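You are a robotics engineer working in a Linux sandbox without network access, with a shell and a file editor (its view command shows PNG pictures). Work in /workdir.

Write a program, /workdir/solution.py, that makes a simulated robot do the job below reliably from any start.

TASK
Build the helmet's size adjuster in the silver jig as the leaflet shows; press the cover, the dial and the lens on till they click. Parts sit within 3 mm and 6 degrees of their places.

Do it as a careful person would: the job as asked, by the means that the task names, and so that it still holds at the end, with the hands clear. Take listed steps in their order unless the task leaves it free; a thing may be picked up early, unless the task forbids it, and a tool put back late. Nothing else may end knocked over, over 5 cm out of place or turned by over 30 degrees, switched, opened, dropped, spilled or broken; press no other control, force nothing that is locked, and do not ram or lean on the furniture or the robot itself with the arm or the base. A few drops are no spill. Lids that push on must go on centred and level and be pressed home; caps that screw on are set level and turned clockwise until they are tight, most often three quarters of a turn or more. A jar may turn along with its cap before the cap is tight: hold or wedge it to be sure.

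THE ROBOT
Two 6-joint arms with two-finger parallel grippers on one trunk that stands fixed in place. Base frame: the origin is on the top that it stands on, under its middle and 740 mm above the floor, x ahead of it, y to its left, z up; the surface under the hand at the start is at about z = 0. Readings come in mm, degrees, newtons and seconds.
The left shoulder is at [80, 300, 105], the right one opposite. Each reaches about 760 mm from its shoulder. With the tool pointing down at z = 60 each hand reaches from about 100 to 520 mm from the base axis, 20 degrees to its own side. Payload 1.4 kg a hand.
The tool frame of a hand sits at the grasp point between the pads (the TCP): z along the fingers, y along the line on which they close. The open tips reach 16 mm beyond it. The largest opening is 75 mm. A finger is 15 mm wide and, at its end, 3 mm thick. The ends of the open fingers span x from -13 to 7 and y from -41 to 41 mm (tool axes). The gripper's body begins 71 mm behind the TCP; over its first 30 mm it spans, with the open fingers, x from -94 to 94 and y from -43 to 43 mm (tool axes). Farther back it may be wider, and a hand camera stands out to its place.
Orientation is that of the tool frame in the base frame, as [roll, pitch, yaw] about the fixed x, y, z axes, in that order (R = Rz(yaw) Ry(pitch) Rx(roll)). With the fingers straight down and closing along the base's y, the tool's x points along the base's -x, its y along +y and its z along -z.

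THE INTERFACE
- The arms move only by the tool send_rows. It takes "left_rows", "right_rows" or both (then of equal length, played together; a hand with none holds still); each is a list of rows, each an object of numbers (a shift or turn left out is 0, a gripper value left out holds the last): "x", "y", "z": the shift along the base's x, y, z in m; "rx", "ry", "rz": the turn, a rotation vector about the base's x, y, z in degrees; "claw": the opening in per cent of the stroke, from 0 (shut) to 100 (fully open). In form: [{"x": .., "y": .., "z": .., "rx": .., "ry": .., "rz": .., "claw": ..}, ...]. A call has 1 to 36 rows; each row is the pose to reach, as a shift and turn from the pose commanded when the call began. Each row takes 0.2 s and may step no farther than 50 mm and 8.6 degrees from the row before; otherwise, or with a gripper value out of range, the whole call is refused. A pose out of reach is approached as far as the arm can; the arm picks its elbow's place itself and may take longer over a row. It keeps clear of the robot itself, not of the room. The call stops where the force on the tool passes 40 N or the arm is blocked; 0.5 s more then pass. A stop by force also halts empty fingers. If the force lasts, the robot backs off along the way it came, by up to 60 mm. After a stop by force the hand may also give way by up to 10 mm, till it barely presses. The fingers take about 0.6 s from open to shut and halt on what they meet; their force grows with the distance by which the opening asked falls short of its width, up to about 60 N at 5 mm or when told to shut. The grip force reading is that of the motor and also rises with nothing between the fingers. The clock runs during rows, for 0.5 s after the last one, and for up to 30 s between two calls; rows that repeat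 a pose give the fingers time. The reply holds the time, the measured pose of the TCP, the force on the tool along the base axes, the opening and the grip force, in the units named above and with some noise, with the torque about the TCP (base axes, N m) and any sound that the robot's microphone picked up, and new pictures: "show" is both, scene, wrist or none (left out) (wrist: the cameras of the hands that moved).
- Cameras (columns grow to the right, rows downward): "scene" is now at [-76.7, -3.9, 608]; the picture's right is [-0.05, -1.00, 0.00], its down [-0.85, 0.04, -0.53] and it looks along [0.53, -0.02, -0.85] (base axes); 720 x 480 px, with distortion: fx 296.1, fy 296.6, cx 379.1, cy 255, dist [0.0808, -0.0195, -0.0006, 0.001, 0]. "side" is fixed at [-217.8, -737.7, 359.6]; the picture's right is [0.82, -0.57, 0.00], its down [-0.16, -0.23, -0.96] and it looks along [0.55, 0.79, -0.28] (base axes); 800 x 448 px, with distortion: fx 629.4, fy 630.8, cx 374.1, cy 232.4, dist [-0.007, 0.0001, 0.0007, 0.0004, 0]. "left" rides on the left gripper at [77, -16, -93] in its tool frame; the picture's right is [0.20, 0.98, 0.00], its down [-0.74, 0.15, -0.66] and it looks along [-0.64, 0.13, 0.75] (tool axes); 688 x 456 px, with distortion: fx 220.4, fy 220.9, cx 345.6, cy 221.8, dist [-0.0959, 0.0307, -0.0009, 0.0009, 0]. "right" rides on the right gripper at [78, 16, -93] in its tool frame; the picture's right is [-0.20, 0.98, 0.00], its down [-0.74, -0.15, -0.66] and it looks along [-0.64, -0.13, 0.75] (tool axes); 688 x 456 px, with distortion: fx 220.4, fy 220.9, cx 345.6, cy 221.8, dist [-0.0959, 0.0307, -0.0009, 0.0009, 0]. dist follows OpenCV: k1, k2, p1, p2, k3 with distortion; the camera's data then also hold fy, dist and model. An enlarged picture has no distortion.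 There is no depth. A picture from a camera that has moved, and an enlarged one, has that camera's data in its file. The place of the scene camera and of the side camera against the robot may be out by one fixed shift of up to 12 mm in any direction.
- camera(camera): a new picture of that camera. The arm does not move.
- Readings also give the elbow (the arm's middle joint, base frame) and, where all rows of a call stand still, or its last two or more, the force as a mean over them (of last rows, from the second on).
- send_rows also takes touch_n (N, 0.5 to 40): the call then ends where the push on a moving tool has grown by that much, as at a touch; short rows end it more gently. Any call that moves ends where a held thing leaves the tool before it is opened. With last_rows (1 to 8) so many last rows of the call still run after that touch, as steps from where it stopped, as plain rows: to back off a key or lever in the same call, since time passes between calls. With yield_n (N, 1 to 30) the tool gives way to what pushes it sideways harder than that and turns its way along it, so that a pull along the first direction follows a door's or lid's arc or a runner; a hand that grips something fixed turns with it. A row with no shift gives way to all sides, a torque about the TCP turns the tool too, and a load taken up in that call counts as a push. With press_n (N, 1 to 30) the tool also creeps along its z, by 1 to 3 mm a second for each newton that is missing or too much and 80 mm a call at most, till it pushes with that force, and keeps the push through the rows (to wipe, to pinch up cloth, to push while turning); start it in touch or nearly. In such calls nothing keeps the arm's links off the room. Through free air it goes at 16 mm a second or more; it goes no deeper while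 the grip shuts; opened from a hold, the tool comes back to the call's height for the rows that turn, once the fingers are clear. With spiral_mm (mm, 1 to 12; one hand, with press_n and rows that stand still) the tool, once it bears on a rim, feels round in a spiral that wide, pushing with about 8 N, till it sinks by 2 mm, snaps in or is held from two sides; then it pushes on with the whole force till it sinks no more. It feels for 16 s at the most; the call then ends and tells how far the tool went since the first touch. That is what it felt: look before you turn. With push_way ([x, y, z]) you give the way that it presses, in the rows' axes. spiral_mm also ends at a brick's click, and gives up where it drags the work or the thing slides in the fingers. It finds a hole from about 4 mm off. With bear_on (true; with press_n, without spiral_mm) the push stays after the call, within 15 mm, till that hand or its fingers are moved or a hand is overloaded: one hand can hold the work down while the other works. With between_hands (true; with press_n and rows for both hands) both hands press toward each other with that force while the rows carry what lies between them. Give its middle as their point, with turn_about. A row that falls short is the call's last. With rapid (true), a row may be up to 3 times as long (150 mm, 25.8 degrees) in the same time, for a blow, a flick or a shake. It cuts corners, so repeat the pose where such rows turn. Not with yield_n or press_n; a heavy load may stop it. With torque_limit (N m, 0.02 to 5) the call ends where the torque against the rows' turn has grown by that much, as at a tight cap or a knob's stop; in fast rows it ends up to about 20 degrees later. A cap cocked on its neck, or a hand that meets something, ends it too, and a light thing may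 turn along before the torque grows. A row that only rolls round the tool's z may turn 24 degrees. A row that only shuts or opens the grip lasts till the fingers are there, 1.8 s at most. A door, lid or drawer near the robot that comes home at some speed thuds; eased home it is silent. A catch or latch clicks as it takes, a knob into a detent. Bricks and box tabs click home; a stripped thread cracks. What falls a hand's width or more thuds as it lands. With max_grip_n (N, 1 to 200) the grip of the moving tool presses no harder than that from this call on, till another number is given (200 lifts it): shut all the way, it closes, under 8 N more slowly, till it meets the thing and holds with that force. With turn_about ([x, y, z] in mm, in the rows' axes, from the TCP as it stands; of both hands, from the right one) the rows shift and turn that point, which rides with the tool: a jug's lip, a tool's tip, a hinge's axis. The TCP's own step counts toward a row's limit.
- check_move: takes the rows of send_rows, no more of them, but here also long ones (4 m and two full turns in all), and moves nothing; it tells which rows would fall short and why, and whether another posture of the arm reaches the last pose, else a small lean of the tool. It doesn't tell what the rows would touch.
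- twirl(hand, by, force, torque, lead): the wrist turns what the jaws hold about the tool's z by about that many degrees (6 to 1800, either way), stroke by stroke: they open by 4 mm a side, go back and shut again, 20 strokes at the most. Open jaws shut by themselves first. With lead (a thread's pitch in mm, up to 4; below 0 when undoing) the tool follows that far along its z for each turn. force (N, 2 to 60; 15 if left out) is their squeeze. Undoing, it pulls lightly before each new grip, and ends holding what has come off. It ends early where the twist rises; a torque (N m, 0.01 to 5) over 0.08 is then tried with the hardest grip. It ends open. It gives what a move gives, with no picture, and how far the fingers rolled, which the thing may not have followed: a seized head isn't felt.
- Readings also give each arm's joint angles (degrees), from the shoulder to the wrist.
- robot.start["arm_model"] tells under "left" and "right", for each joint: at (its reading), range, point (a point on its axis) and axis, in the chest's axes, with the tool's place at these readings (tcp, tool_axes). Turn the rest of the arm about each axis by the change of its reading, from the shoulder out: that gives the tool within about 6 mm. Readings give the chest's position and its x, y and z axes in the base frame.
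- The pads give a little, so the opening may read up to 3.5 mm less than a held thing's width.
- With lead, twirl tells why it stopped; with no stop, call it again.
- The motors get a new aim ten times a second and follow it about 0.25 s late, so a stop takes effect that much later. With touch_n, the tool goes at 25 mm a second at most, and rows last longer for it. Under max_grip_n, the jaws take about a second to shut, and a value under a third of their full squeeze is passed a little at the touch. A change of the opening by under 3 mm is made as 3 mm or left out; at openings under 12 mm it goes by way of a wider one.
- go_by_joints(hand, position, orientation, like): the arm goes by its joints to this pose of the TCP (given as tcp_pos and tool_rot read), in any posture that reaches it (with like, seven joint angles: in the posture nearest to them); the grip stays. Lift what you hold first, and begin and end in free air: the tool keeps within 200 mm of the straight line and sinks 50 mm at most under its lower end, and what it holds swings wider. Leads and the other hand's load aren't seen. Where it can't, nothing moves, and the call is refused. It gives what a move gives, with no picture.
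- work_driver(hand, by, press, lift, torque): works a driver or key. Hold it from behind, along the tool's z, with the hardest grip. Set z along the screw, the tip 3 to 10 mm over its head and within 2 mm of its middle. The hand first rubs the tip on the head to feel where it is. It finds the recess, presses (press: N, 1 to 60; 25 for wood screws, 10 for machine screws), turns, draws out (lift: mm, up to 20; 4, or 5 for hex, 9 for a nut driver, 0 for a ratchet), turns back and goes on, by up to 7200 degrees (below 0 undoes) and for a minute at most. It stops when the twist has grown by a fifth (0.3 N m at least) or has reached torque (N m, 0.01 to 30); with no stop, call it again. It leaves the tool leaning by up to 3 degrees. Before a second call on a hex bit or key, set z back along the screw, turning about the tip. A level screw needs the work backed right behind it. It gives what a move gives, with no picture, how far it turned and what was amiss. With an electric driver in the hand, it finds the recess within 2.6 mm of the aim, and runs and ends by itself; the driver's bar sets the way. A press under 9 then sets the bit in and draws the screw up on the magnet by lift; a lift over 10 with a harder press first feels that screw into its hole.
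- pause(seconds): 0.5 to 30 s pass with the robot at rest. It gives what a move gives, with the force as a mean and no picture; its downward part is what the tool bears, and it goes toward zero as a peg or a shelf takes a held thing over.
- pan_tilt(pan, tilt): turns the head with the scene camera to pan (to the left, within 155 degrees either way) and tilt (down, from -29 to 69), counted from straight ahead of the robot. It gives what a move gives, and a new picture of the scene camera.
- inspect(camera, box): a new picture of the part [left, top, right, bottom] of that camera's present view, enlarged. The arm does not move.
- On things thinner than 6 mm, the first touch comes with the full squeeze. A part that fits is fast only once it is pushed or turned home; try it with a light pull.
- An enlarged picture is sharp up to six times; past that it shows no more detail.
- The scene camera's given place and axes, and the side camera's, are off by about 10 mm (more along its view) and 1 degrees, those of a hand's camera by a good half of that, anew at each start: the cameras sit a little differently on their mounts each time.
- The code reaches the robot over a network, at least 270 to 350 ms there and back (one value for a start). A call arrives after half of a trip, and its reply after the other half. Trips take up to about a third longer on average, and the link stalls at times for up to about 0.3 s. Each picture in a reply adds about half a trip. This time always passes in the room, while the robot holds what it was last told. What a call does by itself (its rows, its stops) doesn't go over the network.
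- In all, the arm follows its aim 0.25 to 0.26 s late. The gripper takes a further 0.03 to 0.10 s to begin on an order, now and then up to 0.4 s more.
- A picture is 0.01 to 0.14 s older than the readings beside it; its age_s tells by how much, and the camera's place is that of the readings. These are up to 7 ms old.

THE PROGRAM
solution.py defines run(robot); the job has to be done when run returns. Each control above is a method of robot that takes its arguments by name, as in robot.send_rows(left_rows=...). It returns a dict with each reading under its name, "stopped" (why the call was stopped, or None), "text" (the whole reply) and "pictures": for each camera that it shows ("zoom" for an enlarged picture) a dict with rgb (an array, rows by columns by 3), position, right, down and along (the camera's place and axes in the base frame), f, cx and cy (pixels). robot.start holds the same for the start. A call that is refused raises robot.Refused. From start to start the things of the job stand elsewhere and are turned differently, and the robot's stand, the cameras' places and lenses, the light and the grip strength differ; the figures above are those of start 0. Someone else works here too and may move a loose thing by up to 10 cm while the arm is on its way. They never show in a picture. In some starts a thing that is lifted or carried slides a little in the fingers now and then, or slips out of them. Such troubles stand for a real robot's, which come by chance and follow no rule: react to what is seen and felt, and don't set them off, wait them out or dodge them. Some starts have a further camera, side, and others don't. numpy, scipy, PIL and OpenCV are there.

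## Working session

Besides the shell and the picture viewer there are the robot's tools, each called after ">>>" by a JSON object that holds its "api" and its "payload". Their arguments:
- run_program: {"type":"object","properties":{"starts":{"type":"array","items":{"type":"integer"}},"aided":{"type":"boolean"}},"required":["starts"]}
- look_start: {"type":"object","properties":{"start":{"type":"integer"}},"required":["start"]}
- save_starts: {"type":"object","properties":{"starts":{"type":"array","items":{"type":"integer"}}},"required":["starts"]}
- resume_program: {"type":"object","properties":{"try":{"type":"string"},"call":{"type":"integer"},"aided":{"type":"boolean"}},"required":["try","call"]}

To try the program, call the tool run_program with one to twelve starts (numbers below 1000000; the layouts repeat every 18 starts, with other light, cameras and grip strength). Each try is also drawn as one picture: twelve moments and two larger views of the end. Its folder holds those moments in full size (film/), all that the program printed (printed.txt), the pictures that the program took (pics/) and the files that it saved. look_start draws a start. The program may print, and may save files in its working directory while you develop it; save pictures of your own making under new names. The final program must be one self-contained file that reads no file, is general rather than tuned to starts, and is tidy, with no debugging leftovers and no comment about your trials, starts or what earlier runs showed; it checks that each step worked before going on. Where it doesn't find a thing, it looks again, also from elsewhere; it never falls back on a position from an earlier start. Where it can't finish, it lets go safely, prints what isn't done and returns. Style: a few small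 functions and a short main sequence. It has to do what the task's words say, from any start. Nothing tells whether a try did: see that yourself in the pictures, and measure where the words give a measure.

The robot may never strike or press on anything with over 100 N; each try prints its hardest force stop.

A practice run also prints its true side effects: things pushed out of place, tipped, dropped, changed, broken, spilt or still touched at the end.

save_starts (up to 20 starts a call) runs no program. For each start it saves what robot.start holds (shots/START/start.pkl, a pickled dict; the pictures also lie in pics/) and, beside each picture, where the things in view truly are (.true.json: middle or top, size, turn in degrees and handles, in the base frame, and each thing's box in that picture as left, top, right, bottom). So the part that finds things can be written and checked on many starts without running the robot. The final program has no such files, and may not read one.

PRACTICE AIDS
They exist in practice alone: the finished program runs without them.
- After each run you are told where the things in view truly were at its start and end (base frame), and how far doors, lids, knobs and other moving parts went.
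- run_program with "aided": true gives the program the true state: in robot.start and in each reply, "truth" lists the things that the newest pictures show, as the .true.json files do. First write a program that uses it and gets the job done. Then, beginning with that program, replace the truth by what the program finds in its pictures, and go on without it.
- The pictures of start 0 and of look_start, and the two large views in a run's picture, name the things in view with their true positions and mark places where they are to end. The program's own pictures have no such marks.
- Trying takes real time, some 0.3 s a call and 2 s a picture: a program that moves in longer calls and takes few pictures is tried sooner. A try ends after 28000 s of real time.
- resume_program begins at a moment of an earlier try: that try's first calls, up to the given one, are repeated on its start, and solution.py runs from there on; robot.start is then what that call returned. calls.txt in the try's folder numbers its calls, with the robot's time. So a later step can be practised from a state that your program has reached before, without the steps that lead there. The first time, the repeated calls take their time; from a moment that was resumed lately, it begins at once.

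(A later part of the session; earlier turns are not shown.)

```bash
cd /workdir && cat src/d_arm.py src/a_geom.py; cat build.py; cat t4.py; cat par.sh
```

```text
# ---------------------------------------------------------------- the arms

FLIP = np.diag([-1.0, 1.0, -1.0])
WRIST_TO_TCP = np.array([44.0, 0.0, 166.3])
UPPER_ARM, FOREARM, FOREARM_BEND = 264.0, 252.2, 13.8
JOINT_RANGE = np.array([(-145, -85, 31.5, -87, -85, -117), (145, 115, 172, 87, 85, 117)])
FINGERTIP = np.array([0.0, 0.0, 16.0])


class Trouble(Exception):
    """A step did not work out."""


def downward(yaw=0.0, tilt=0.0):
    """The tool pointing down; tilt leans the fingers away from the hand's camera."""
    return rot("z", yaw) @ rot("y", -tilt) @ FLIP


class Camera:
    def __init__(self, robot, name):
        self.robot, self.name = robot, name
        self.lens = robot.start["pictures"][name]

    @staticmethod
    def pose_of(picture):
        axes = Rotation.from_matrix(np.c_[picture["right"], picture["down"], picture["along"]])
        return pose(axes.as_matrix(), picture["position"])

    def enlarge(self, points):
        """A picture of the part of the view that holds these points, given in the camera's frame."""
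        lens, size = self.lens, np.array(self.lens["rgb"].shape[1::-1])
        flat = np.clip(points[:, :2] / np.maximum(points[:, 2:], 1), -1.6, 1.6)
        K = np.array([[lens["f"], 0, lens["cx"]], [0, lens["fy"], lens["cy"]], [0, 0, 1]])
        pixels = cv2.projectPoints(np.c_[flat, np.ones(len(flat))], np.zeros(3), np.zeros(3), K,
                                   np.array(lens["dist"]))[0][:, 0].clip(0, size)
        extent = size * np.clip((np.ptp(pixels, axis=0) / size).max(), 1 / 6, 1)
        corner = np.clip((pixels.min(axis=0) + pixels.max(axis=0) - extent) / 2, 0, size - extent)
        box = [int(v) for v in np.r_[corner, corner + extent]]
        return self.robot.inspect(camera=self.name, box=box)["pictures"]["zoom"]

    def panorama(self):
        """One sharp picture of the whole bench, pieced together from enlarged ones that are brought to one exposure."""
        f, left, top, width, height = 950.0, -1.02, -0.44, 0.68, 0.48
        rgb = np.zeros((int(2 * height * f), int(3 * width * f), 3), np.float32)
        for u, v in itertools.product(left + width * np.array([1, 0, 2]), (top + height, top)):
            tile = self.enlarge(np.array(rect(u - 0.02, u + width + 0.02, v - 0.01, v + height + 0.01, 1)))
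            k = f / tile["f"]
            shift = np.array([[k, 0, -left * f - k * tile["cx"]], [0, k, -top * f - k * tile["cy"]]])
            piece = cv2.warpAffine(tile["rgb"], shift, rgb.shape[1::-1], flags=cv2.INTER_CUBIC) + np.float32(1)
            covered = cv2.warpAffine(np.ones_like(tile["rgb"][..., 0]), shift, rgb.shape[1::-1])
            covered = cv2.erode(covered, np.ones((7, 7), np.uint8)) > 0
            shared = covered & (rgb[..., 0] > 0)
            gain = np.median(rgb[shared] / piece[shared], axis=0) if shared.any() else 1
            rgb[covered & ~shared] = gain * piece[covered & ~shared]
        return View({"rgb": rgb, "f": f, "cx": -left * f, "cy": -top * f}, self.pose_of(tile))


class Arm:
    """One arm. Its poses are where the hand truly is: the readings, corrected by what its camera has seen."""

    def __init__(self, robot, side):
        self.robot, self.side, self.sign = robot, side, 1 if side == "left" else -1
        self.shoulder = np.array([60.0, 300.0 * self.sign, 105.0])
        self.camera = Camera(robot, side)
        self.reply, self.error = robot.start, np.zeros(6)
        self.clicked = self.oriented = False
        self.mount = inv(self.reading()) @ Camera.pose_of(self.camera.lens)

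    def posture(self, T):
        """Swing, radius and height of the wrist, and pitch, lean and roll of the hand, for a tool pose."""
        x, y, z = apply(T, -WRIST_TO_TCP) - self.shoulder
        swing = math.degrees(math.atan2(y, x))
        M = rot("z", -swing) @ T[:3, :3] @ FLIP
        angles = math.atan2(M[0, 2], M[2, 2]), math.asin(np.clip(-M[1, 2], -1, 1)), math.atan2(M[1, 0], M[1, 1])
        return np.r_[swing, math.hypot(x, y), z, np.degrees(angles)]

    def tool(self, posture):
        swing, radius, height, pitch, lean, roll = posture
        R = rot("z", swing) @ rot("y", pitch) @ rot("x", lean) @ rot("z", roll) @ FLIP
        return pose(R, self.shoulder + rot("z", swing) @ [radius, 0, height] + R @ WRIST_TO_TCP)

    def joints(self, T):
        """The six joint angles for a tool pose, with the wrist's radius and the hand's pitch."""
        swing, radius, height, pitch, lean, roll = self.posture(T) - self.error
        u, v = radius - 20 + 74 * math.sin(math.radians(pitch)), height + 74 * math.cos(math.radians(pitch))
        span = min(max(math.hypot(u, v), 50), UPPER_ARM + FOREARM - 1)
        shoulder = math.degrees(math.atan2(u, v) - math.acos((UPPER_ARM ** 2 + span ** 2 - FOREARM ** 2)
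                                                             / (2 * UPPER_ARM * span)))
        elbow = FOREARM_BEND + math.degrees(math.acos((span ** 2 - UPPER_ARM ** 2 - FOREARM ** 2)
                                                      / (2 * UPPER_ARM * FOREARM)))
        return np.array([swing, shoulder, elbow, pitch + 180 - shoulder - elbow, lean, roll]), radius, pitch

    def slack(self, *poses):
        """How far, in degrees, the arm stays from its joints' limits and its own foot; below 0 out of reach."""
        slacks = []
        for joints, radius, pitch in map(self.joints, poses):
            lean, roll = joints[4] * np.sign(joints[5]), abs(joints[5])
            least_radius = max(145 + 1.5 * pitch + 0.5 * lean + 0.35 * max(0, 70 - roll),
                               207 + 0.6 * pitch - 1.4 * roll)
            slacks += [*(joints - JOINT_RANGE[0]), *(JOINT_RANGE[1] - joints), (radius - least_radius) / 3]
        return min(slacks)

    def bones(self, T):
        """Shoulder, elbow, both wrist joints and the back of the gripper, for a tool pose."""
        (swing, shoulder, *_), _, pitch = self.joints(T)
        turn, wrist = rot("z", swing), apply(T, -WRIST_TO_TCP)
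        root = self.shoulder + turn @ (20, 0, 0)
        return np.array([root, root + turn @ rot("y", shoulder) @ (0, 0, UPPER_ARM),
                         wrist + turn @ rot("y", pitch) @ (0, 0, 74), wrist, apply(T, (-44, 0, -110))])

    def bulk(self):
        """The room that the arm takes up now."""
        s, T = Shape(), self.pose()
        bones = self.bones(T)
        for a, b, r in zip(bones, bones[1:], (30, 46, 46, 46)):
            s.beam(a, b, r)
        s.solid(apply(T, rect(-25, 25, -60, 60, 35) + rect(-110, 110, -70, 70, -70) + rect(-110, 110, -70, 70, -120)))
        return s

    def reading(self):
        angles = self.reply[self.side + "_tool_rot"]
        return pose(Rotation.from_euler("xyz", angles, degrees=True).as_matrix(), self.reply[self.side + "_tcp_pos"])

    def pose(self):
        return self.tool(self.posture(self.reading()) + self.error)

    def opening(self):
        return self.reply[self.side + "_opening"]

    def load(self):
        """How hard the hand bears down."""
        return self.reply[self.side + "_ft_force"][2]

    def correct(self, seen, known):
        """Take in that a thing whose pose is known was seen at another pose."""
        self.error = self.posture(known @ inv(seen) @ self.pose()) - self.posture(self.reading())

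    def look(self, points, screens=()):
        T = self.pose()
        picture = self.camera.enlarge(apply(inv(T @ self.mount), points))
        return View(picture, T @ self.mount, [(finger_shape(self.opening()), T, 0.7), *screens])

    def calibrate(self):
        """Find how the camera sits on the hand, from a picture of the open fingers."""
        picture = self.camera.enlarge(apply(inv(self.mount), around([(0, -40, 0), (0, 40, 0)], 25)))
        T, share = locate(finger_shape(self.opening()), View(picture, self.mount), np.eye(4), 25,
                          (7, 7, 7, 0.6, 0.6, 0.6))
        log("  calibrate", self.side, "%.2f" % share, gap(np.eye(4), T))  #DEV
        if share < 0.7:
            raise Trouble(f"the {self.side} hand's fingers don't show clearly")
        self.mount = inv(T) @ self.mount

    def lifted(self, T, height, radius=None):
        """T raised to at least this height, with the wrist at this radius or as far in as the reach asks for."""
        posture = self.posture(raised(T, max(0, height - T[2, 3])))
        posture[1] = radius or posture[1]
        while self.slack(self.tool(posture)) < 2 and posture[1] > 250:
            posture[1] -= 5
        return self.tool(posture)

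    def between(self, A, B, pace=1.0):
        """Tool poses from A to B, a row apart."""
        a, b = self.posture(A), self.posture(B)
        probes = [self.tool(a + (b - a) * k / 8) for k in range(9)]
        steps = np.array([gap(P, Q) for P, Q in zip(probes, probes[1:])]).reshape(-1, 2, 3)
        n = math.ceil(8 * (np.linalg.norm(steps, axis=2) / (40 * pace, 7.5)).max() - 1e-4)
        return [self.tool(a + (b - a) * k / n) for k in range(1, n + 1)]

    def send(self, steps, opening=None, **options):
        """Play rows, given as steps from the present pose. Returns why they were stopped, if they were."""
        claw = {} if opening is None else {"claw": float(np.clip(opening / 0.755, 0, 100))}
        rows = [dict(zip(("x", "y", "z", "rx", "ry", "rz"), map(float, np.r_[s[:3] / 1000, s[3:]])), **claw)
                for s in steps]
        try:
            self.reply = self.robot.send_rows(**{self.side + "_rows": rows}, **options)
        except self.robot.Refused as refusal:
            raise Trouble(f"a move was refused ({refusal})")
        self.clicked |= "heard: snap" in self.reply["text"]
        return self.reply["stopped"]

    def follow(self, poses, opening=None, **options):
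        aims, start = [self.tool(self.posture(T) - self.error) for T in poses], self.reading()
        for k in range(0, len(aims), 35):
            chunk = aims[k:k + 35]
            if self.send([gap(start, T) for T in chunk + chunk[-1:]], opening, **options):
                raise Trouble(f"the {self.side} arm was stopped ({self.reply['stopped']})")
            start = chunk[-1]

    def move(self, T, pace=0.4):
        self.follow(self.between(self.pose(), T, pace))

    def settle(self, T, within, height, turn=0.8, tries=7):
        """Go to T and correct till the fingertips are within so many mm of their place, or bear on something."""
        if self.slack(T) < 0.5:
            raise Trouble(f"the {self.side} arm doesn't reach far enough")
        for _ in range(tries):
            now = self.pose()
            miss = np.r_[apply(T, FINGERTIP) - apply(now, FINGERTIP), gap(now, T)[3:]]
            level = norm(miss[3:5]) < 1.0 and abs(miss[5]) < turn
            if level and norm(miss[:2]) < within and abs(miss[2]) < height or self.load() > 6 and miss[2] < 0:
                return
            self.move(moved(now, miss[:3]) if level else T)
        if norm(gap(self.pose(), T)) > 10:
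            raise Trouble(f"the {self.side} arm doesn't get to its place")

    def press(self, force, rows=8):
        self.send([np.zeros(6)] * rows, press_n=force, push_way=[0, 0, -1])

    def wring(self, centre, force):
        """Turn to and fro about the upright through a point, while pressing."""
        turns = [pose(rot("z", a), centre - rot("z", a) @ centre) for a in (5, 10, 13, 7, 0, -7, -13, -10, -5, 0)]
        self.follow([turn @ self.pose() for turn in turns], press_n=force, push_way=[0, 0, -1])

    def ease(self):
        """Take back a push, till the hand barely presses."""
        for _ in range(6):
            if self.load() > 2.5:
                self.send([np.r_[0, 0, 0.7 * self.load() * k, 0, 0, 0] for k in (0.5, 1, 1)])

    def grip(self, opening):
        self.send([np.zeros(6)] * 3, opening)
import contextlib
import functools
import itertools
import math
import operator
from dataclasses import dataclass, field, replace

import cv2
import numpy as np
from scipy.spatial import ConvexHull
from scipy.spatial.transform import Rotation

FIRST, SECOND = operator.itemgetter(0), operator.itemgetter(1)
LYING = 95  # the tilt of the pinion when it lies on its side


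# ---------------------------------------------------------------- poses (4 x 4, mm and degrees)

def rot(axis, degrees):
    axis = np.eye(3)["xyz".index(axis)] if isinstance(axis, str) else np.asarray(axis, float)
    return cv2.Rodrigues(axis * math.radians(degrees))[0]


def rotvec(R):
    return Rotation.from_matrix(R).as_rotvec(degrees=True)


def pose(R=None, p=(0, 0, 0)):
    T = np.eye(4)
    if R is not None:
        T[:3, :3] = R
    T[:3, 3] = p
    return T


def inv(T):
    return pose(T[:3, :3].T, -T[:3, :3].T @ T[:3, 3])


def apply(T, points):
    return np.asarray(points, float) @ T[:3, :3].T + T[:3, 3]


def moved(T, step):
    """T shifted by step[:3] and turned about its own origin by step[3:], both along the outer axes."""
    step = np.r_[step, 0, 0, 0][:6]
    return pose(rot(step[3:], 1) @ T[:3, :3], T[:3, 3] + step[:3])


def gap(A, B):
    """The step that moves A to B."""
    return np.r_[B[:3, 3] - A[:3, 3], rotvec(B[:3, :3] @ A[:3, :3].T)]


def norm(v):
    return float(np.linalg.norm(v))


def unit(v):
    return v / np.maximum(np.linalg.norm(v, axis=-1, keepdims=True), 1e-9)


def yaw_of(T):
    return math.degrees(math.atan2(T[1, 0], T[0, 0]))


def tilt_of(T):
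    return math.degrees(math.acos(np.clip(T[2, 2], -1, 1)))


def upright(p, yaw=0.0):
    return pose(rot("z", yaw), p)


def toppled(T):
    return tilt_of(T) > 70


def lying(T):
    """A toppled pose, tipped about the part's middle to the slope at which it lies on its gear and its top rim."""
    R = rot(unit(np.cross((0, 0, 1), T[:3, 2])), LYING - tilt_of(T)) @ T[:3, :3]
    return pose(R, apply(T, (0, 0, 12)) - 12 * R[:, 2])


def at_rest(T):
    """How a part comes to lie on the bench that is let go at T."""
    return lying(raised(T, 7.5 - T[2, 3])) if toppled(T) else upright((*T[:2, 3], 0), yaw_of(T))


def raised(T, height):
    return moved(T, (0, 0, height))


def backed(T, distance):
    """A tool pose drawn back along its fingers."""
    return moved(T, -distance * T[:3, 2])


def spaced(limit, step):
    """Values from -limit to limit, at most step apart."""
    return np.linspace(-limit, limit, 2 * math.ceil(limit / step) + 1)


def around(points, margin):
    """The points, each moved by margin both ways along each axis."""
    return (np.reshape(points, (-1, 1, 3)) + margin * np.r_[np.eye(3), -np.eye(3)]).reshape(-1, 3)
import glob,sys,re
dev='final' not in sys.argv
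s=''.join(open(f).read() for f in sorted(glob.glob('/workdir/src/[a-g]_*.py')))
if dev: s+=open('/workdir/src/devlog.py').read()
else: s=''.join(l for l in s.splitlines(True) if not l.rstrip().endswith('#DEV'))
if 'resume' in sys.argv:
    i=sys.argv.index('resume'); s+='RESUME=(%r,%s); STEPS=%s\n'%(sorted(glob.glob('/workdir/runs/%s*'%sys.argv[i+1]))[-1],sys.argv[i+2],sys.argv[i+3])
compile(s,'solution.py','exec'); open('/workdir/solution.py','w').write(s); print(len(s.splitlines()),'lines', 'dev' if dev else 'final')
# offline survey -> worlds/k.pkl
from devv import *
os.makedirs('worlds',exist_ok=True)
def log_search(*a): pass
class B(Bench):
    def __init__(s,k):
        r=FakeRobot(k); r.pan_tilt=lambda **kw:None; Bench.__init__(s,r); s.k=k; s.tags=list('psps'); s.n=0
        s.scene.panorama=lambda: pano(k,s.tags.pop(0))
    def park(s,arm,place=None):
        arm.reply=fakearm(s.k,arm.side,s.tags[0]).reply
        if len(s.tags)==2: raise StopIteration
for k in map(int,sys.argv[1:]):
    b=B(k); out=[str(k)]; t0=time.time()
    try: b.survey(b.things)
    except StopIteration: out.append('UNCLEAR')
    for th in b.things[1:]:
        out.append('%s %.1f'%(th.name.split()[-1][:3],th.clarity))
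        tt=[t for t in truths(k) if t['name']==th.name.split()[-1] and t['name']!='leaflet']
        if tt and th.pose is not None:
            c=apply(th.pose,(th.shape.corners().min(0)+th.shape.corners().max(0))/2)
            t=min(tt,key=lambda t:norm(c-t['centre'])); e=norm((c-t['centre'])[:2]); dz=c[2]-t['centre'][2]; dt=tilt_of(th.pose)-t['tilt']
            if e>5 or abs(dz)>4 or abs(dt)>5: out.append('[e%.0f z%.0f t%.0f/%d]'%(e,dz,tilt_of(th.pose),t['tilt']))
    pickle.dump({t.name:t.pose for t in b.things},open('worlds/%d.pkl'%k,'wb')); print(*out,'v%d %.0fs'%(4-len(b.tags),time.time()-t0),flush=True)
export OMP_NUM_THREADS=1 OPENBLAS_NUM_THREADS=1; (python "$@" 0 1 2 3 4 5 6 7 8 > v/o1 2>&1 & python "$@" 9 10 11 12 13 14 15 16 17 > v/o2 2>&1; wait); cat v/o1 v/o2
```

```bash
cd /workdir && time bash par.sh t4.py; python build.py; python build.py final && awk 'length>120' solution.py; python build.py
```

```text
0 lea 4.9 jig 5.4 tra 5.5 tra 5.1 hou 1.9 ban 2.7 ban 2.0 pin 2.8 cov 4.1 rin 7.1 spa 2.1 dia 6.2 boa 7.3 len 5.2 v1 15s
1 lea 5.1 jig 5.7 tra 6.0 tra 5.4 hou 4.0 ban 3.0 ban 2.9 pin 3.1 cov 4.9 rin 8.3 spa 1.5 dia 6.8 boa 5.6 len 5.2 v1 15s
2 lea 5.2 jig 5.8 tra 2.7 tra 6.0 hou 3.5 ban 2.5 ban 0.7 [e8 z22 t17/0] pin 2.3 cov 1.4 rin 8.1 spa 2.0 dia 5.9 boa 5.0 len 5.0 v2 18s
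3 lea 5.6 jig 5.7 tra 4.9 tra 5.4 hou 3.4 ban 2.7 ban 2.7 pin 2.3 cov 4.7 rin 6.3 spa 2.0 dia 6.1 boa 4.7 len 5.7 v1 14s
4 lea 5.6 jig 5.1 tra 3.8 tra 4.0 hou 2.8 ban 2.2 [e7 z3 t6/2] ban 2.0 pin 1.3 cov 5.1 rin 3.3 spa 2.2 dia 5.9 boa 6.8 len 5.4 v1 14s
5 lea 4.7 jig 5.6 tra 4.8 tra 5.9 hou 3.5 ban 2.7 [e2 z4 t1/0] ban 1.1 pin 2.0 cov 4.2 rin 4.0 spa 1.1 dia 5.1 boa 6.6 len 5.2 v1 15s
6 lea 5.5 jig 5.8 tra 4.9 tra 6.2 hou 3.1 ban 2.2 ban 1.3 pin 2.4 cov 3.8 rin 8.1 spa 2.7 dia 5.1 boa 5.8 len 4.7 v2 17s
7 lea 5.3 jig 5.5 tra 4.3 tra 5.6 hou 3.4 ban 2.2 ban 1.8 pin 1.5 cov 4.8 rin 8.6 spa 1.5 dia 5.4 boa 8.2 len 5.8 v1 14s
8 lea 4.8 jig 5.5 tra 4.1 tra 5.6 hou 3.6 ban 2.1 ban 1.7 pin 1.9 cov 5.2 rin 8.9 spa 1.4 dia 5.1 boa 8.0 len 5.0 v1 13s
9 lea 5.4 jig 5.5 tra 5.3 tra 5.2 hou 3.3 ban 1.7 ban 1.9 pin 1.9 cov 4.9 rin 3.1 spa 1.9 dia 5.4 boa 5.6 len 5.2 v1 14s
10 lea 5.6 jig 5.1 tra 4.1 tra 4.1 hou 3.9 ban 2.9 ban 1.3 pin 2.3 cov 6.1 rin 3.5 spa 2.4 dia 6.1 boa 8.0 len 4.8 v1 15s
11 lea 5.4 jig 5.3 tra 5.8 tra 4.9 hou 3.7 ban 2.7 ban 2.3 pin 0.9 [e4 z5 t97/95] cov 5.6 rin 5.5 spa 2.2 dia 5.6 boa 7.4 len 5.6 v2 18s
12 lea 4.9 jig 5.8 tra 6.0 tra 5.3 hou 3.7 ban 2.4 [e3 z6 t2/0] ban 2.4 pin 1.7 cov 4.8 rin 2.4 spa 1.7 dia 5.8 boa 6.8 len 6.4 v1 14s
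13 lea 5.5 jig 5.2 tra 5.2 tra 4.2 hou 2.8 ban 2.2 ban 2.1 pin 3.1 cov 5.2 rin 3.4 spa 2.0 dia 1.3 boa 7.1 len 4.9 v1 14s
14 lea 4.5 jig 5.4 tra 5.4 tra 5.9 hou 2.8 ban 2.4 ban 2.2 pin 2.2 cov 4.6 rin 3.4 spa 1.3 dia 5.2 boa 6.7 len 6.2 v1 16s
15 lea 2.7 jig 5.2 tra 5.8 tra 5.2 hou 3.4 ban 1.8 ban 1.4 pin 2.7 cov 5.2 rin 2.6 spa 1.7 dia 5.3 boa 8.0 len 5.6 v1 14s
16 lea 5.7 jig 5.3 tra 5.5 tra 5.3 hou 3.5 ban 3.4 ban 2.1 pin 1.9 cov 4.8 rin 7.2 spa 2.5 dia 6.0 boa 4.4 len 5.5 v1 15s
17 lea 5.4 jig 5.6 tra 6.0 tra 5.9 hou 3.2 ban 2.2 ban 1.6 pin 2.1 cov 2.1 rin 5.3 spa 1.8 dia 6.4 boa 6.5 len 4.7 v1 15s
1720 lines dev
1607 lines final
1720 lines dev
real	2m15.694s
user	4m27.343s
sys	0m0.941s
```

>>> {"api": "run_program", "payload": {"starts": [209,227,92,110,90,108,86,87,88,89,95,96]}}

```text
start 209: the program ran to its end; ended at 1028 s after 475 calls; force stops 0; side effects: none; picture: runs/025_start209/film.png
truly, at the start (base frame, mm): adjuster housing middle [519.0, 191.0, 13.0], turned -102.0 degrees; toothed band middle [181.0, -150.0, 14.0], turned 19.0 degrees; toothed band middle [189.0, 159.0, 7.0], turned 101.0 degrees; pinion middle [313.0, -322.0, 7.0], turned -85.0 degrees; ratchet ring middle [352.0, -388.0, 14.0], turned -86.0 degrees; brass spacer middle [355.0, -430.0, 17.0], turned -90.0 degrees; lamp board middle [255.0, -429.0, 5.0], turned 113.0 degrees; adjuster cover middle [195.0, 256.0, 5.0], turned 160.0 degrees; ribbed dial middle [183.0, -43.0, 10.0], turned -114.0 degrees; lamp lens middle [431.0, -391.0, 6.0], turned 166.0 degrees; leaflet middle [559.0, -90.0, 133.0], turned -90.0 degrees
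truly, at the end (base frame, mm): adjuster housing middle [290.0, -90.0, 25.0], turned -90.0 degrees; toothed band middle [290.0, -39.0, 22.0], turned -90.0 degrees; toothed band middle [290.0, -141.0, 25.0], turned 91.0 degrees; pinion middle [291.0, -90.0, 27.0], turned -150.0 degrees; ratchet ring middle [352.0, -388.0, 14.0], turned -86.0 degrees; brass spacer middle [355.0, -430.0, 17.0], turned -90.0 degrees; lamp board middle [255.0, -429.0, 5.0], turned 113.0 degrees; adjuster cover middle [99.0, 249.0, 5.0], turned 145.0 degrees; ribbed dial middle [183.0, -43.0, 10.0], turned -114.0 degrees; lamp lens middle [431.0, -391.0, 6.0], turned 166.0 degrees
Trying again, as the cover isn't where it seemed to be.
Trying again, as the right arm doesn't get to its place.
Trying again, as the right arm doesn't get to its place.
Trying again, as the right arm doesn't get to its place.
Trying again, as the right arm doesn't get to its place.
Trying again, as the right arm doesn't get to its place.
Trying again, as the right arm doesn't get to its place.
Trying again, as the right arm doesn't get to its place.
Trying again, as the right arm doesn't get to its place.
Trying again, as the right arm doesn't get to its place.
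Trying again, as the right arm doesn't get to its place.
Trying again, as the right arm doesn't get to its place.
Trying again, as the right arm doesn't get to its place.
Trying again, as the right arm doesn't get to its place.
Stopped, as the cover could not be fitted. Not fitted: cover, ratchet ring, spacer, dial, lamp board, lens

start 227: the program ran to its end; ended at 832 s after 492 calls; force stops 0; side effects: none; picture: runs/025_start227/film.png
truly, at the start (base frame, mm): adjuster housing middle [519.0, 191.0, 13.0], turned -102.0 degrees; toothed band middle [181.0, -150.0, 14.0], turned 19.0 degrees; toothed band middle [189.0, 159.0, 7.0], turned 101.0 degrees; pinion middle [313.0, -322.0, 7.0], turned -85.0 degrees; ratchet ring middle [352.0, -388.0, 14.0], turned -86.0 degrees; brass spacer middle [355.0, -430.0, 17.0], turned -90.0 degrees; lamp board middle [255.0, -429.0, 5.0], turned 113.0 degrees; adjuster cover middle [195.0, 256.0, 5.0], turned 160.0 degrees; ribbed dial middle [183.0, -43.0, 10.0], turned -114.0 degrees; lamp lens middle [431.0, -391.0, 6.0], turned 166.0 degrees; leaflet middle [559.0, -90.0, 133.0], turned -90.0 degrees
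truly, at the end (base frame, mm): adjuster housing middle [290.0, -90.0, 25.0], turned -90.0 degrees; toothed band middle [290.0, -40.0, 22.0], turned -91.0 degrees; toothed band middle [291.0, -140.0, 25.0], turned 90.0 degrees; pinion middle [291.0, -91.0, 27.0], turned -153.0 degrees; ratchet ring middle [291.0, -90.0, 30.0], turned 30.0 degrees; brass spacer middle [291.0, -91.0, 36.0], turned -93.0 degrees; lamp board middle [291.0, -90.0, 47.0], turned -175.0 degrees; adjuster cover middle [290.0, -90.0, 21.0], turned 90.0 degrees; ribbed dial middle [290.0, -90.0, 36.0], turned -126.0 degrees; lamp lens middle [290.0, -90.0, 52.0], turned -128.0 degrees
Trying again, as the lamp board isn't where it seemed to be.
The size adjuster is built.

start 92: the program ran to its end; ended at 847 s after 519 calls; force stops 0; side effects: none; picture: runs/025_start92/film.png
truly, at the start (base frame, mm): adjuster housing middle [451.0, 122.0, 13.0], turned 73.0 degrees; toothed band middle [416.0, 341.0, 11.0], turned -164.0 degrees; toothed band middle [162.0, 407.0, 7.0], turned -138.0 degrees; pinion middle [420.0, -70.0, 12.0], turned -129.0 degrees; ratchet ring middle [407.0, -180.0, 10.0], turned -94.0 degrees; brass spacer middle [405.0, -280.0, 17.0], turned -90.0 degrees; lamp board middle [225.0, -91.0, 5.0], turned 4.0 degrees; adjuster cover middle [157.0, 479.0, 5.0], turned -92.0 degrees; ribbed dial middle [212.0, 98.0, 10.0], turned -41.0 degrees; lamp lens middle [272.0, -126.0, 6.0], turned -172.0 degrees; leaflet middle [634.0, 78.0, 133.0], turned -88.0 degrees
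truly, at the end (base frame, mm): adjuster housing middle [340.0, 60.0, 25.0], turned 90.0 degrees; toothed band middle [341.0, 111.0, 22.0], turned -90.0 degrees; toothed band middle [340.0, 10.0, 25.0], turned 89.0 degrees; pinion middle [341.0, 60.0, 27.0], turned -71.0 degrees; ratchet ring middle [341.0, 59.0, 30.0], turned -4.0 degrees; brass spacer middle [341.0, 60.0, 36.0], turned 100.0 degrees; lamp board middle [341.0, 59.0, 47.0], turned 10.0 degrees; adjuster cover middle [340.0, 60.0, 21.0], turned 90.0 degrees; ribbed dial middle [340.0, 60.0, 36.0], turned -21.0 degrees; lamp lens middle [340.0, 60.0, 52.0], turned -48.0 degrees
Trying again, as the left arm was stopped (stopped in row 5 (left hand): the held thing left the tool; the commanded pose is now the measured one).
The size adjuster is built.

start 110: the program ran to its end; ended at 1064 s after 585 calls; force stops 0; side effects: none; picture: runs/025_start110/film.png
truly, at the start (base frame, mm): adjuster housing middle [451.0, 122.0, 13.0], turned 73.0 degrees; toothed band middle [416.0, 341.0, 11.0], turned -164.0 degrees; toothed band middle [162.0, 407.0, 7.0], turned -138.0 degrees; pinion middle [420.0, -70.0, 12.0], turned -129.0 degrees; ratchet ring middle [407.0, -180.0, 10.0], turned -94.0 degrees; brass spacer middle [405.0, -280.0, 17.0], turned -90.0 degrees; lamp board middle [225.0, -91.0, 5.0], turned 4.0 degrees; adjuster cover middle [157.0, 479.0, 5.0], turned -92.0 degrees; ribbed dial middle [212.0, 98.0, 10.0], turned -41.0 degrees; lamp lens middle [272.0, -126.0, 6.0], turned -172.0 degrees; leaflet middle [634.0, 78.0, 133.0], turned -88.0 degrees
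truly, at the end (base frame, mm): adjuster housing middle [340.0, 60.0, 25.0], turned 90.0 degrees; toothed band middle [341.0, 110.0, 22.0], turned -90.0 degrees; toothed band middle [341.0, 10.0, 25.0], turned 90.0 degrees; pinion middle [341.0, 61.0, 27.0], turned 45.0 degrees; ratchet ring middle [341.0, 61.0, 30.0], turned 13.0 degrees; brass spacer middle [341.0, 61.0, 36.0], turned 101.0 degrees; lamp board middle [341.0, 61.0, 47.0], turned 10.0 degrees; adjuster cover middle [340.0, 60.0, 21.0], turned 90.0 degrees; ribbed dial middle [340.0, 60.0, 36.0], turned -17.0 degrees; lamp lens middle [340.0, 60.0, 52.0], turned -43.0 degrees
Trying again, as the right arm was stopped (stopped in row 2 (right hand): the arm was blocked; the commanded pose is now the measured one).
Trying again, as the right band has turned in the fingers.
The size adjuster is built.

start 90: the program ran to its end; ended at 866 s after 514 calls; force stops 0; side effects: none; picture: runs/025_start90/film.png
truly, at the start (base frame, mm): adjuster housing middle [345.0, 199.0, 13.0], turned 91.0 degrees; toothed band middle [251.0, 63.0, 7.0], turned -122.0 degrees; toothed band middle [241.0, 295.0, 14.0], turned 41.0 degrees; pinion middle [449.0, 28.0, 12.0], turned -58.0 degrees; ratchet ring middle [396.0, -274.0, 10.0], turned -101.0 degrees; brass spacer middle [405.0, -380.0, 17.0], turned -90.0 degrees; lamp board middle [434.0, -124.0, 5.0], turned 56.0 degrees; adjuster cover middle [184.0, 300.0, 5.0], turned 14.0 degrees; ribbed dial middle [224.0, -299.0, 10.0], turned 139.0 degrees; lamp lens middle [519.0, -299.0, 6.0], turned 172.0 degrees; leaflet middle [640.0, -38.0, 133.0], turned -101.0 degrees
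truly, at the end (base frame, mm): adjuster housing middle [340.0, -40.0, 25.0], turned 90.0 degrees; toothed band middle [341.0, 11.0, 22.0], turned -90.0 degrees; toothed band middle [340.0, -91.0, 25.0], turned 90.0 degrees; pinion middle [341.0, -40.0, 27.0], turned 60.0 degrees; ratchet ring middle [341.0, -40.0, 30.0], turned -47.0 degrees; lamp board middle [341.0, -40.0, 47.0], turned 63.0 degrees; adjuster cover middle [340.0, -40.0, 21.0], turned 90.0 degrees; ribbed dial middle [340.0, -40.0, 36.0], turned 57.0 degrees; lamp lens middle [340.0, -40.0, 52.0], turned -131.0 degrees
Trying again, as the fingers don't get round the housing.
Trying again, as the fingers don't get round the housing.
Trying again, as the right band isn't where it was.
The size adjuster is built.

start 108: the program ran to its end; ended at 780 s after 485 calls; force stops 0; side effects: none; picture: runs/025_start108/film.png
truly, at the start (base frame, mm): adjuster housing middle [345.0, 199.0, 13.0], turned 91.0 degrees; toothed band middle [251.0, 63.0, 7.0], turned -122.0 degrees; toothed band middle [241.0, 295.0, 14.0], turned 41.0 degrees; pinion middle [449.0, 28.0, 12.0], turned -58.0 degrees; ratchet ring middle [396.0, -274.0, 10.0], turned -101.0 degrees; brass spacer middle [405.0, -380.0, 17.0], turned -90.0 degrees; lamp board middle [434.0, -124.0, 5.0], turned 56.0 degrees; adjuster cover middle [184.0, 300.0, 5.0], turned 14.0 degrees; ribbed dial middle [224.0, -299.0, 10.0], turned 139.0 degrees; lamp lens middle [519.0, -299.0, 6.0], turned 172.0 degrees; leaflet middle [640.0, -38.0, 133.0], turned -101.0 degrees
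truly, at the end (base frame, mm): adjuster housing middle [340.0, -40.0, 25.0], turned 90.0 degrees; toothed band middle [340.0, 10.0, 22.0], turned -90.0 degrees; toothed band middle [340.0, -90.0, 25.0], turned 90.0 degrees; pinion middle [340.0, -40.0, 27.0], turned -79.0 degrees; ratchet ring middle [340.0, -40.0, 30.0], turned -49.0 degrees; brass spacer middle [340.0, -40.0, 36.0], turned -69.0 degrees; lamp board middle [341.0, -40.0, 47.0], turned -143.0 degrees; adjuster cover middle [340.0, -40.0, 21.0], turned 90.0 degrees; ribbed dial middle [340.0, -40.0, 36.0], turned 54.0 degrees; lamp lens middle [340.0, -40.0, 52.0], turned -130.0 degrees
The size adjuster is built.

start 86: the program ran to its end; ended at 706 s after 437 calls; force stops 0; side effects: none; picture: runs/025_start86/film.png
truly, at the start (base frame, mm): adjuster housing middle [156.0, 72.0, 13.0], turned -168.0 degrees; toothed band middle [433.0, -182.0, 14.0], turned 136.0 degrees; toothed band middle [383.0, 224.0, 14.0], turned -21.0 degrees; pinion middle [429.0, -87.0, 12.0], turned -123.0 degrees; ratchet ring middle [405.0, -420.0, 18.0], turned -90.0 degrees; brass spacer middle [405.0, -480.0, 17.0], turned -90.0 degrees; lamp board middle [192.0, -423.0, 5.0], turned -18.0 degrees; adjuster cover middle [484.0, -10.0, 5.0], turned -138.0 degrees; ribbed dial middle [235.0, -128.0, 10.0], turned 51.0 degrees; lamp lens middle [467.0, -425.0, 6.0], turned -164.0 degrees; leaflet middle [647.0, -102.0, 133.0], turned -90.0 degrees
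truly, at the end (base frame, mm): adjuster housing middle [340.0, -140.0, 25.0], turned -90.0 degrees; toothed band middle [341.0, -89.0, 22.0], turned -90.0 degrees; toothed band middle [340.0, -190.0, 25.0], turned 90.0 degrees; pinion middle [341.0, -141.0, 27.0], turned -169.0 degrees; ratchet ring middle [341.0, -141.0, 30.0], turned -48.0 degrees; brass spacer middle [341.0, -140.0, 36.0], turned 34.0 degrees; lamp board middle [341.0, -140.0, 47.0], turned 40.0 degrees; adjuster cover middle [340.0, -140.0, 21.0], turned -90.0 degrees; ribbed dial middle [340.0, -140.0, 36.0], turned 41.0 degrees; lamp lens middle [340.0, -140.0, 52.0], turned -87.0 degrees
Trying again, as the lamp board isn't where it seemed to be.
The size adjuster is built.

start 87: the program ran to its end; ended at 774 s after 468 calls; force stops 0; side effects: none; picture: runs/025_start87/film.png
truly, at the start (base frame, mm): adjuster housing middle [246.0, 216.0, 13.0], turned 62.0 degrees; toothed band middle [250.0, -25.0, 14.0], turned 127.0 degrees; toothed band middle [396.0, 18.0, 15.0], turned 79.0 degrees; pinion middle [452.0, -237.0, 12.0], turned -100.0 degrees; ratchet ring middle [405.0, -270.0, 18.0], turned -90.0 degrees; brass spacer middle [405.0, -330.0, 17.0], turned -90.0 degrees; lamp board middle [459.0, -165.0, 5.0], turned -154.0 degrees; adjuster cover middle [217.0, 123.0, 5.0], turned 16.0 degrees; ribbed dial middle [277.0, -332.0, 10.0], turned 62.0 degrees; lamp lens middle [440.0, 1.0, 6.0], turned 161.0 degrees; leaflet middle [641.0, 103.0, 133.0], turned -98.0 degrees
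truly, at the end (base frame, mm): adjuster housing middle [340.0, 10.0, 25.0], turned -90.0 degrees; toothed band middle [340.0, -40.0, 25.0], turned 90.0 degrees; toothed band middle [340.0, 61.0, 22.0], turned -90.0 degrees; pinion middle [340.0, 10.0, 27.0], turned 38.0 degrees; ratchet ring middle [339.0, 10.0, 30.0], turned -99.0 degrees; brass spacer middle [339.0, 11.0, 36.0], turned -63.0 degrees; lamp board middle [340.0, 11.0, 47.0], turned -162.0 degrees; adjuster cover middle [340.0, 10.0, 21.0], turned -90.0 degrees; ribbed dial middle [340.0, 10.0, 36.0], turned -153.0 degrees; lamp lens middle [340.0, 10.0, 52.0], turned -169.0 degrees
The size adjuster is built.

start 88: the program ran to its end; ended at 795 s after 498 calls; force stops 0; side effects: none; picture: runs/025_start88/film.png
truly, at the start (base frame, mm): adjuster housing middle [162.0, 229.0, 13.0], turned 102.0 degrees; toothed band middle [226.0, 380.0, 7.0], turned -177.0 degrees; toothed band middle [372.0, 120.0, 14.0], turned 52.0 degrees; pinion middle [178.0, -355.0, 12.0], turned 70.0 degrees; ratchet ring middle [362.0, -230.0, 10.0], turned -104.0 degrees; brass spacer middle [355.0, -330.0, 17.0], turned -90.0 degrees; lamp board middle [152.0, -137.0, 5.0], turned -27.0 degrees; adjuster cover middle [239.0, 452.0, 5.0], turned 82.0 degrees; ribbed dial middle [420.0, -351.0, 10.0], turned -113.0 degrees; lamp lens middle [430.0, -207.0, 6.0], turned 64.0 degrees; leaflet middle [573.0, 69.0, 133.0], turned -82.0 degrees
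truly, at the end (base frame, mm): adjuster housing middle [290.0, 10.0, 25.0], turned 90.0 degrees; toothed band middle [291.0, -40.0, 25.0], turned 90.0 degrees; toothed band middle [291.0, 61.0, 22.0], turned -90.0 degrees; pinion middle [291.0, 10.0, 27.0], turned -176.0 degrees; ratchet ring middle [291.0, 10.0, 30.0], turned -17.0 degrees; brass spacer middle [291.0, 10.0, 36.0], turned -5.0 degrees; lamp board middle [290.0, 10.0, 47.0], turned -58.0 degrees; adjuster cover middle [290.0, 10.0, 21.0], turned -90.0 degrees; ribbed dial middle [290.0, 10.0, 36.0], turned -40.0 degrees; lamp lens middle [290.0, 10.0, 52.0], turned 139.0 degrees
The size adjuster is built.

start 89: the program ran to its end; ended at 724 s after 433 calls; force stops 0; side effects: none; picture: runs/025_start89/film.png
truly, at the start (base frame, mm): adjuster housing middle [166.0, 64.0, 13.0], turned -175.0 degrees; toothed band middle [226.0, -47.0, 7.0], turned -144.0 degrees; toothed band middle [201.0, 325.0, 15.0], turned -64.0 degrees; pinion middle [351.0, 21.0, 24.0], turned -30.0 degrees; ratchet ring middle [408.0, -275.0, 14.0], turned -83.0 degrees; brass spacer middle [405.0, -380.0, 17.0], turned -90.0 degrees; lamp board middle [330.0, -276.0, 5.0], turned 148.0 degrees; adjuster cover middle [219.0, 352.0, 5.0], turned -39.0 degrees; ribbed dial middle [419.0, 92.0, 10.0], turned -37.0 degrees; lamp lens middle [152.0, -153.0, 6.0], turned -154.0 degrees; leaflet middle [590.0, -61.0, 133.0], turned -84.0 degrees
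truly, at the end (base frame, mm): adjuster housing middle [340.0, -40.0, 25.0], turned -90.0 degrees; toothed band middle [340.0, 11.0, 22.0], turned -90.0 degrees; toothed band middle [340.0, -90.0, 25.0], turned 90.0 degrees; pinion middle [341.0, -40.0, 27.0], turned 117.0 degrees; lamp board middle [341.0, -40.0, 47.0], turned -93.0 degrees; adjuster cover middle [340.0, -40.0, 21.0], turned -90.0 degrees; ribbed dial middle [340.0, -40.0, 36.0], turned -124.0 degrees; lamp lens middle [340.0, -40.0, 52.0], turned 158.0 degrees
The size adjuster is built.

start 95: the program ran to its end; ended at 826 s after 530 calls; force stops 0; side effects: none; picture: runs/025_start95/film.png
truly, at the start (base frame, mm): adjuster housing middle [186.0, 381.0, 13.0], turned 109.0 degrees; toothed band middle [466.0, 376.0, 19.0], turned 75.0 degrees; toothed band middle [245.0, 82.0, 7.0], turned 105.0 degrees; pinion middle [411.0, 50.0, 12.0], turned -120.0 degrees; ratchet ring middle [409.0, -202.0, 14.0], turned -94.0 degrees; brass spacer middle [405.0, -280.0, 17.0], turned -90.0 degrees; lamp board middle [418.0, -64.0, 5.0], turned -134.0 degrees; adjuster cover middle [291.0, 430.0, 5.0], turned -146.0 degrees; ribbed dial middle [253.0, -275.0, 10.0], turned 62.0 degrees; lamp lens middle [223.0, -203.0, 6.0], turned 83.0 degrees; leaflet middle [618.0, 0.0, 133.0], turned -101.0 degrees
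truly, at the end (base frame, mm): adjuster housing middle [340.0, 60.0, 25.0], turned -90.0 degrees; toothed band middle [340.0, 11.0, 25.0], turned 90.0 degrees; toothed band middle [340.0, 110.0, 22.0], turned -90.0 degrees; pinion middle [340.0, 60.0, 27.0], turned -61.0 degrees; ratchet ring middle [341.0, 61.0, 30.0], turned -105.0 degrees; brass spacer middle [340.0, 61.0, 36.0], turned -27.0 degrees; lamp board middle [340.0, 60.0, 47.0], turned 1.0 degrees; adjuster cover middle [340.0, 60.0, 21.0], turned 90.0 degrees; ribbed dial middle [340.0, 60.0, 36.0], turned 17.0 degrees; lamp lens middle [340.0, 60.0, 52.0], turned -18.0 degrees
The size adjuster is built.

start 96: the program ran to its end; ended at 670 s after 431 calls; force stops 0; side effects: none; picture: runs/025_start96/film.png
truly, at the start (base frame, mm): adjuster housing middle [86.0, 452.0, 13.0], turned 34.0 degrees; toothed band middle [163.0, 163.0, 14.0], turned 69.0 degrees; toothed band middle [400.0, 453.0, 17.0], turned -34.0 degrees; pinion middle [417.0, 113.0, 12.0], turned -112.0 degrees; ratchet ring middle [354.0, -129.0, 10.0], turned -88.0 degrees; brass spacer middle [355.0, -230.0, 17.0], turned -90.0 degrees; lamp board middle [207.0, 28.0, 5.0], turned -59.0 degrees; adjuster cover middle [167.0, 223.0, 5.0], turned 77.0 degrees; ribbed dial middle [166.0, -132.0, 10.0], turned -66.0 degrees; lamp lens middle [209.0, -54.0, 6.0], turned 141.0 degrees; leaflet middle [602.0, 160.0, 133.0], turned -90.0 degrees
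truly, at the end (base frame, mm): adjuster housing middle [290.0, 110.0, 25.0], turned -90.0 degrees; toothed band middle [290.0, 160.0, 22.0], turned -91.0 degrees; toothed band middle [291.0, 60.0, 25.0], turned 90.0 degrees; pinion middle [290.0, 109.0, 27.0], turned -34.0 degrees; ratchet ring middle [290.0, 109.0, 30.0], turned -12.0 degrees; brass spacer middle [290.0, 109.0, 36.0], turned -91.0 degrees; lamp board middle [290.0, 109.0, 47.0], turned -34.0 degrees; adjuster cover middle [290.0, 110.0, 21.0], turned 90.0 degrees; ribbed dial middle [290.0, 110.0, 36.0], turned -132.0 degrees; lamp lens middle [290.0, 110.0, 52.0], turned 162.0 degrees
The size adjuster is built.
```

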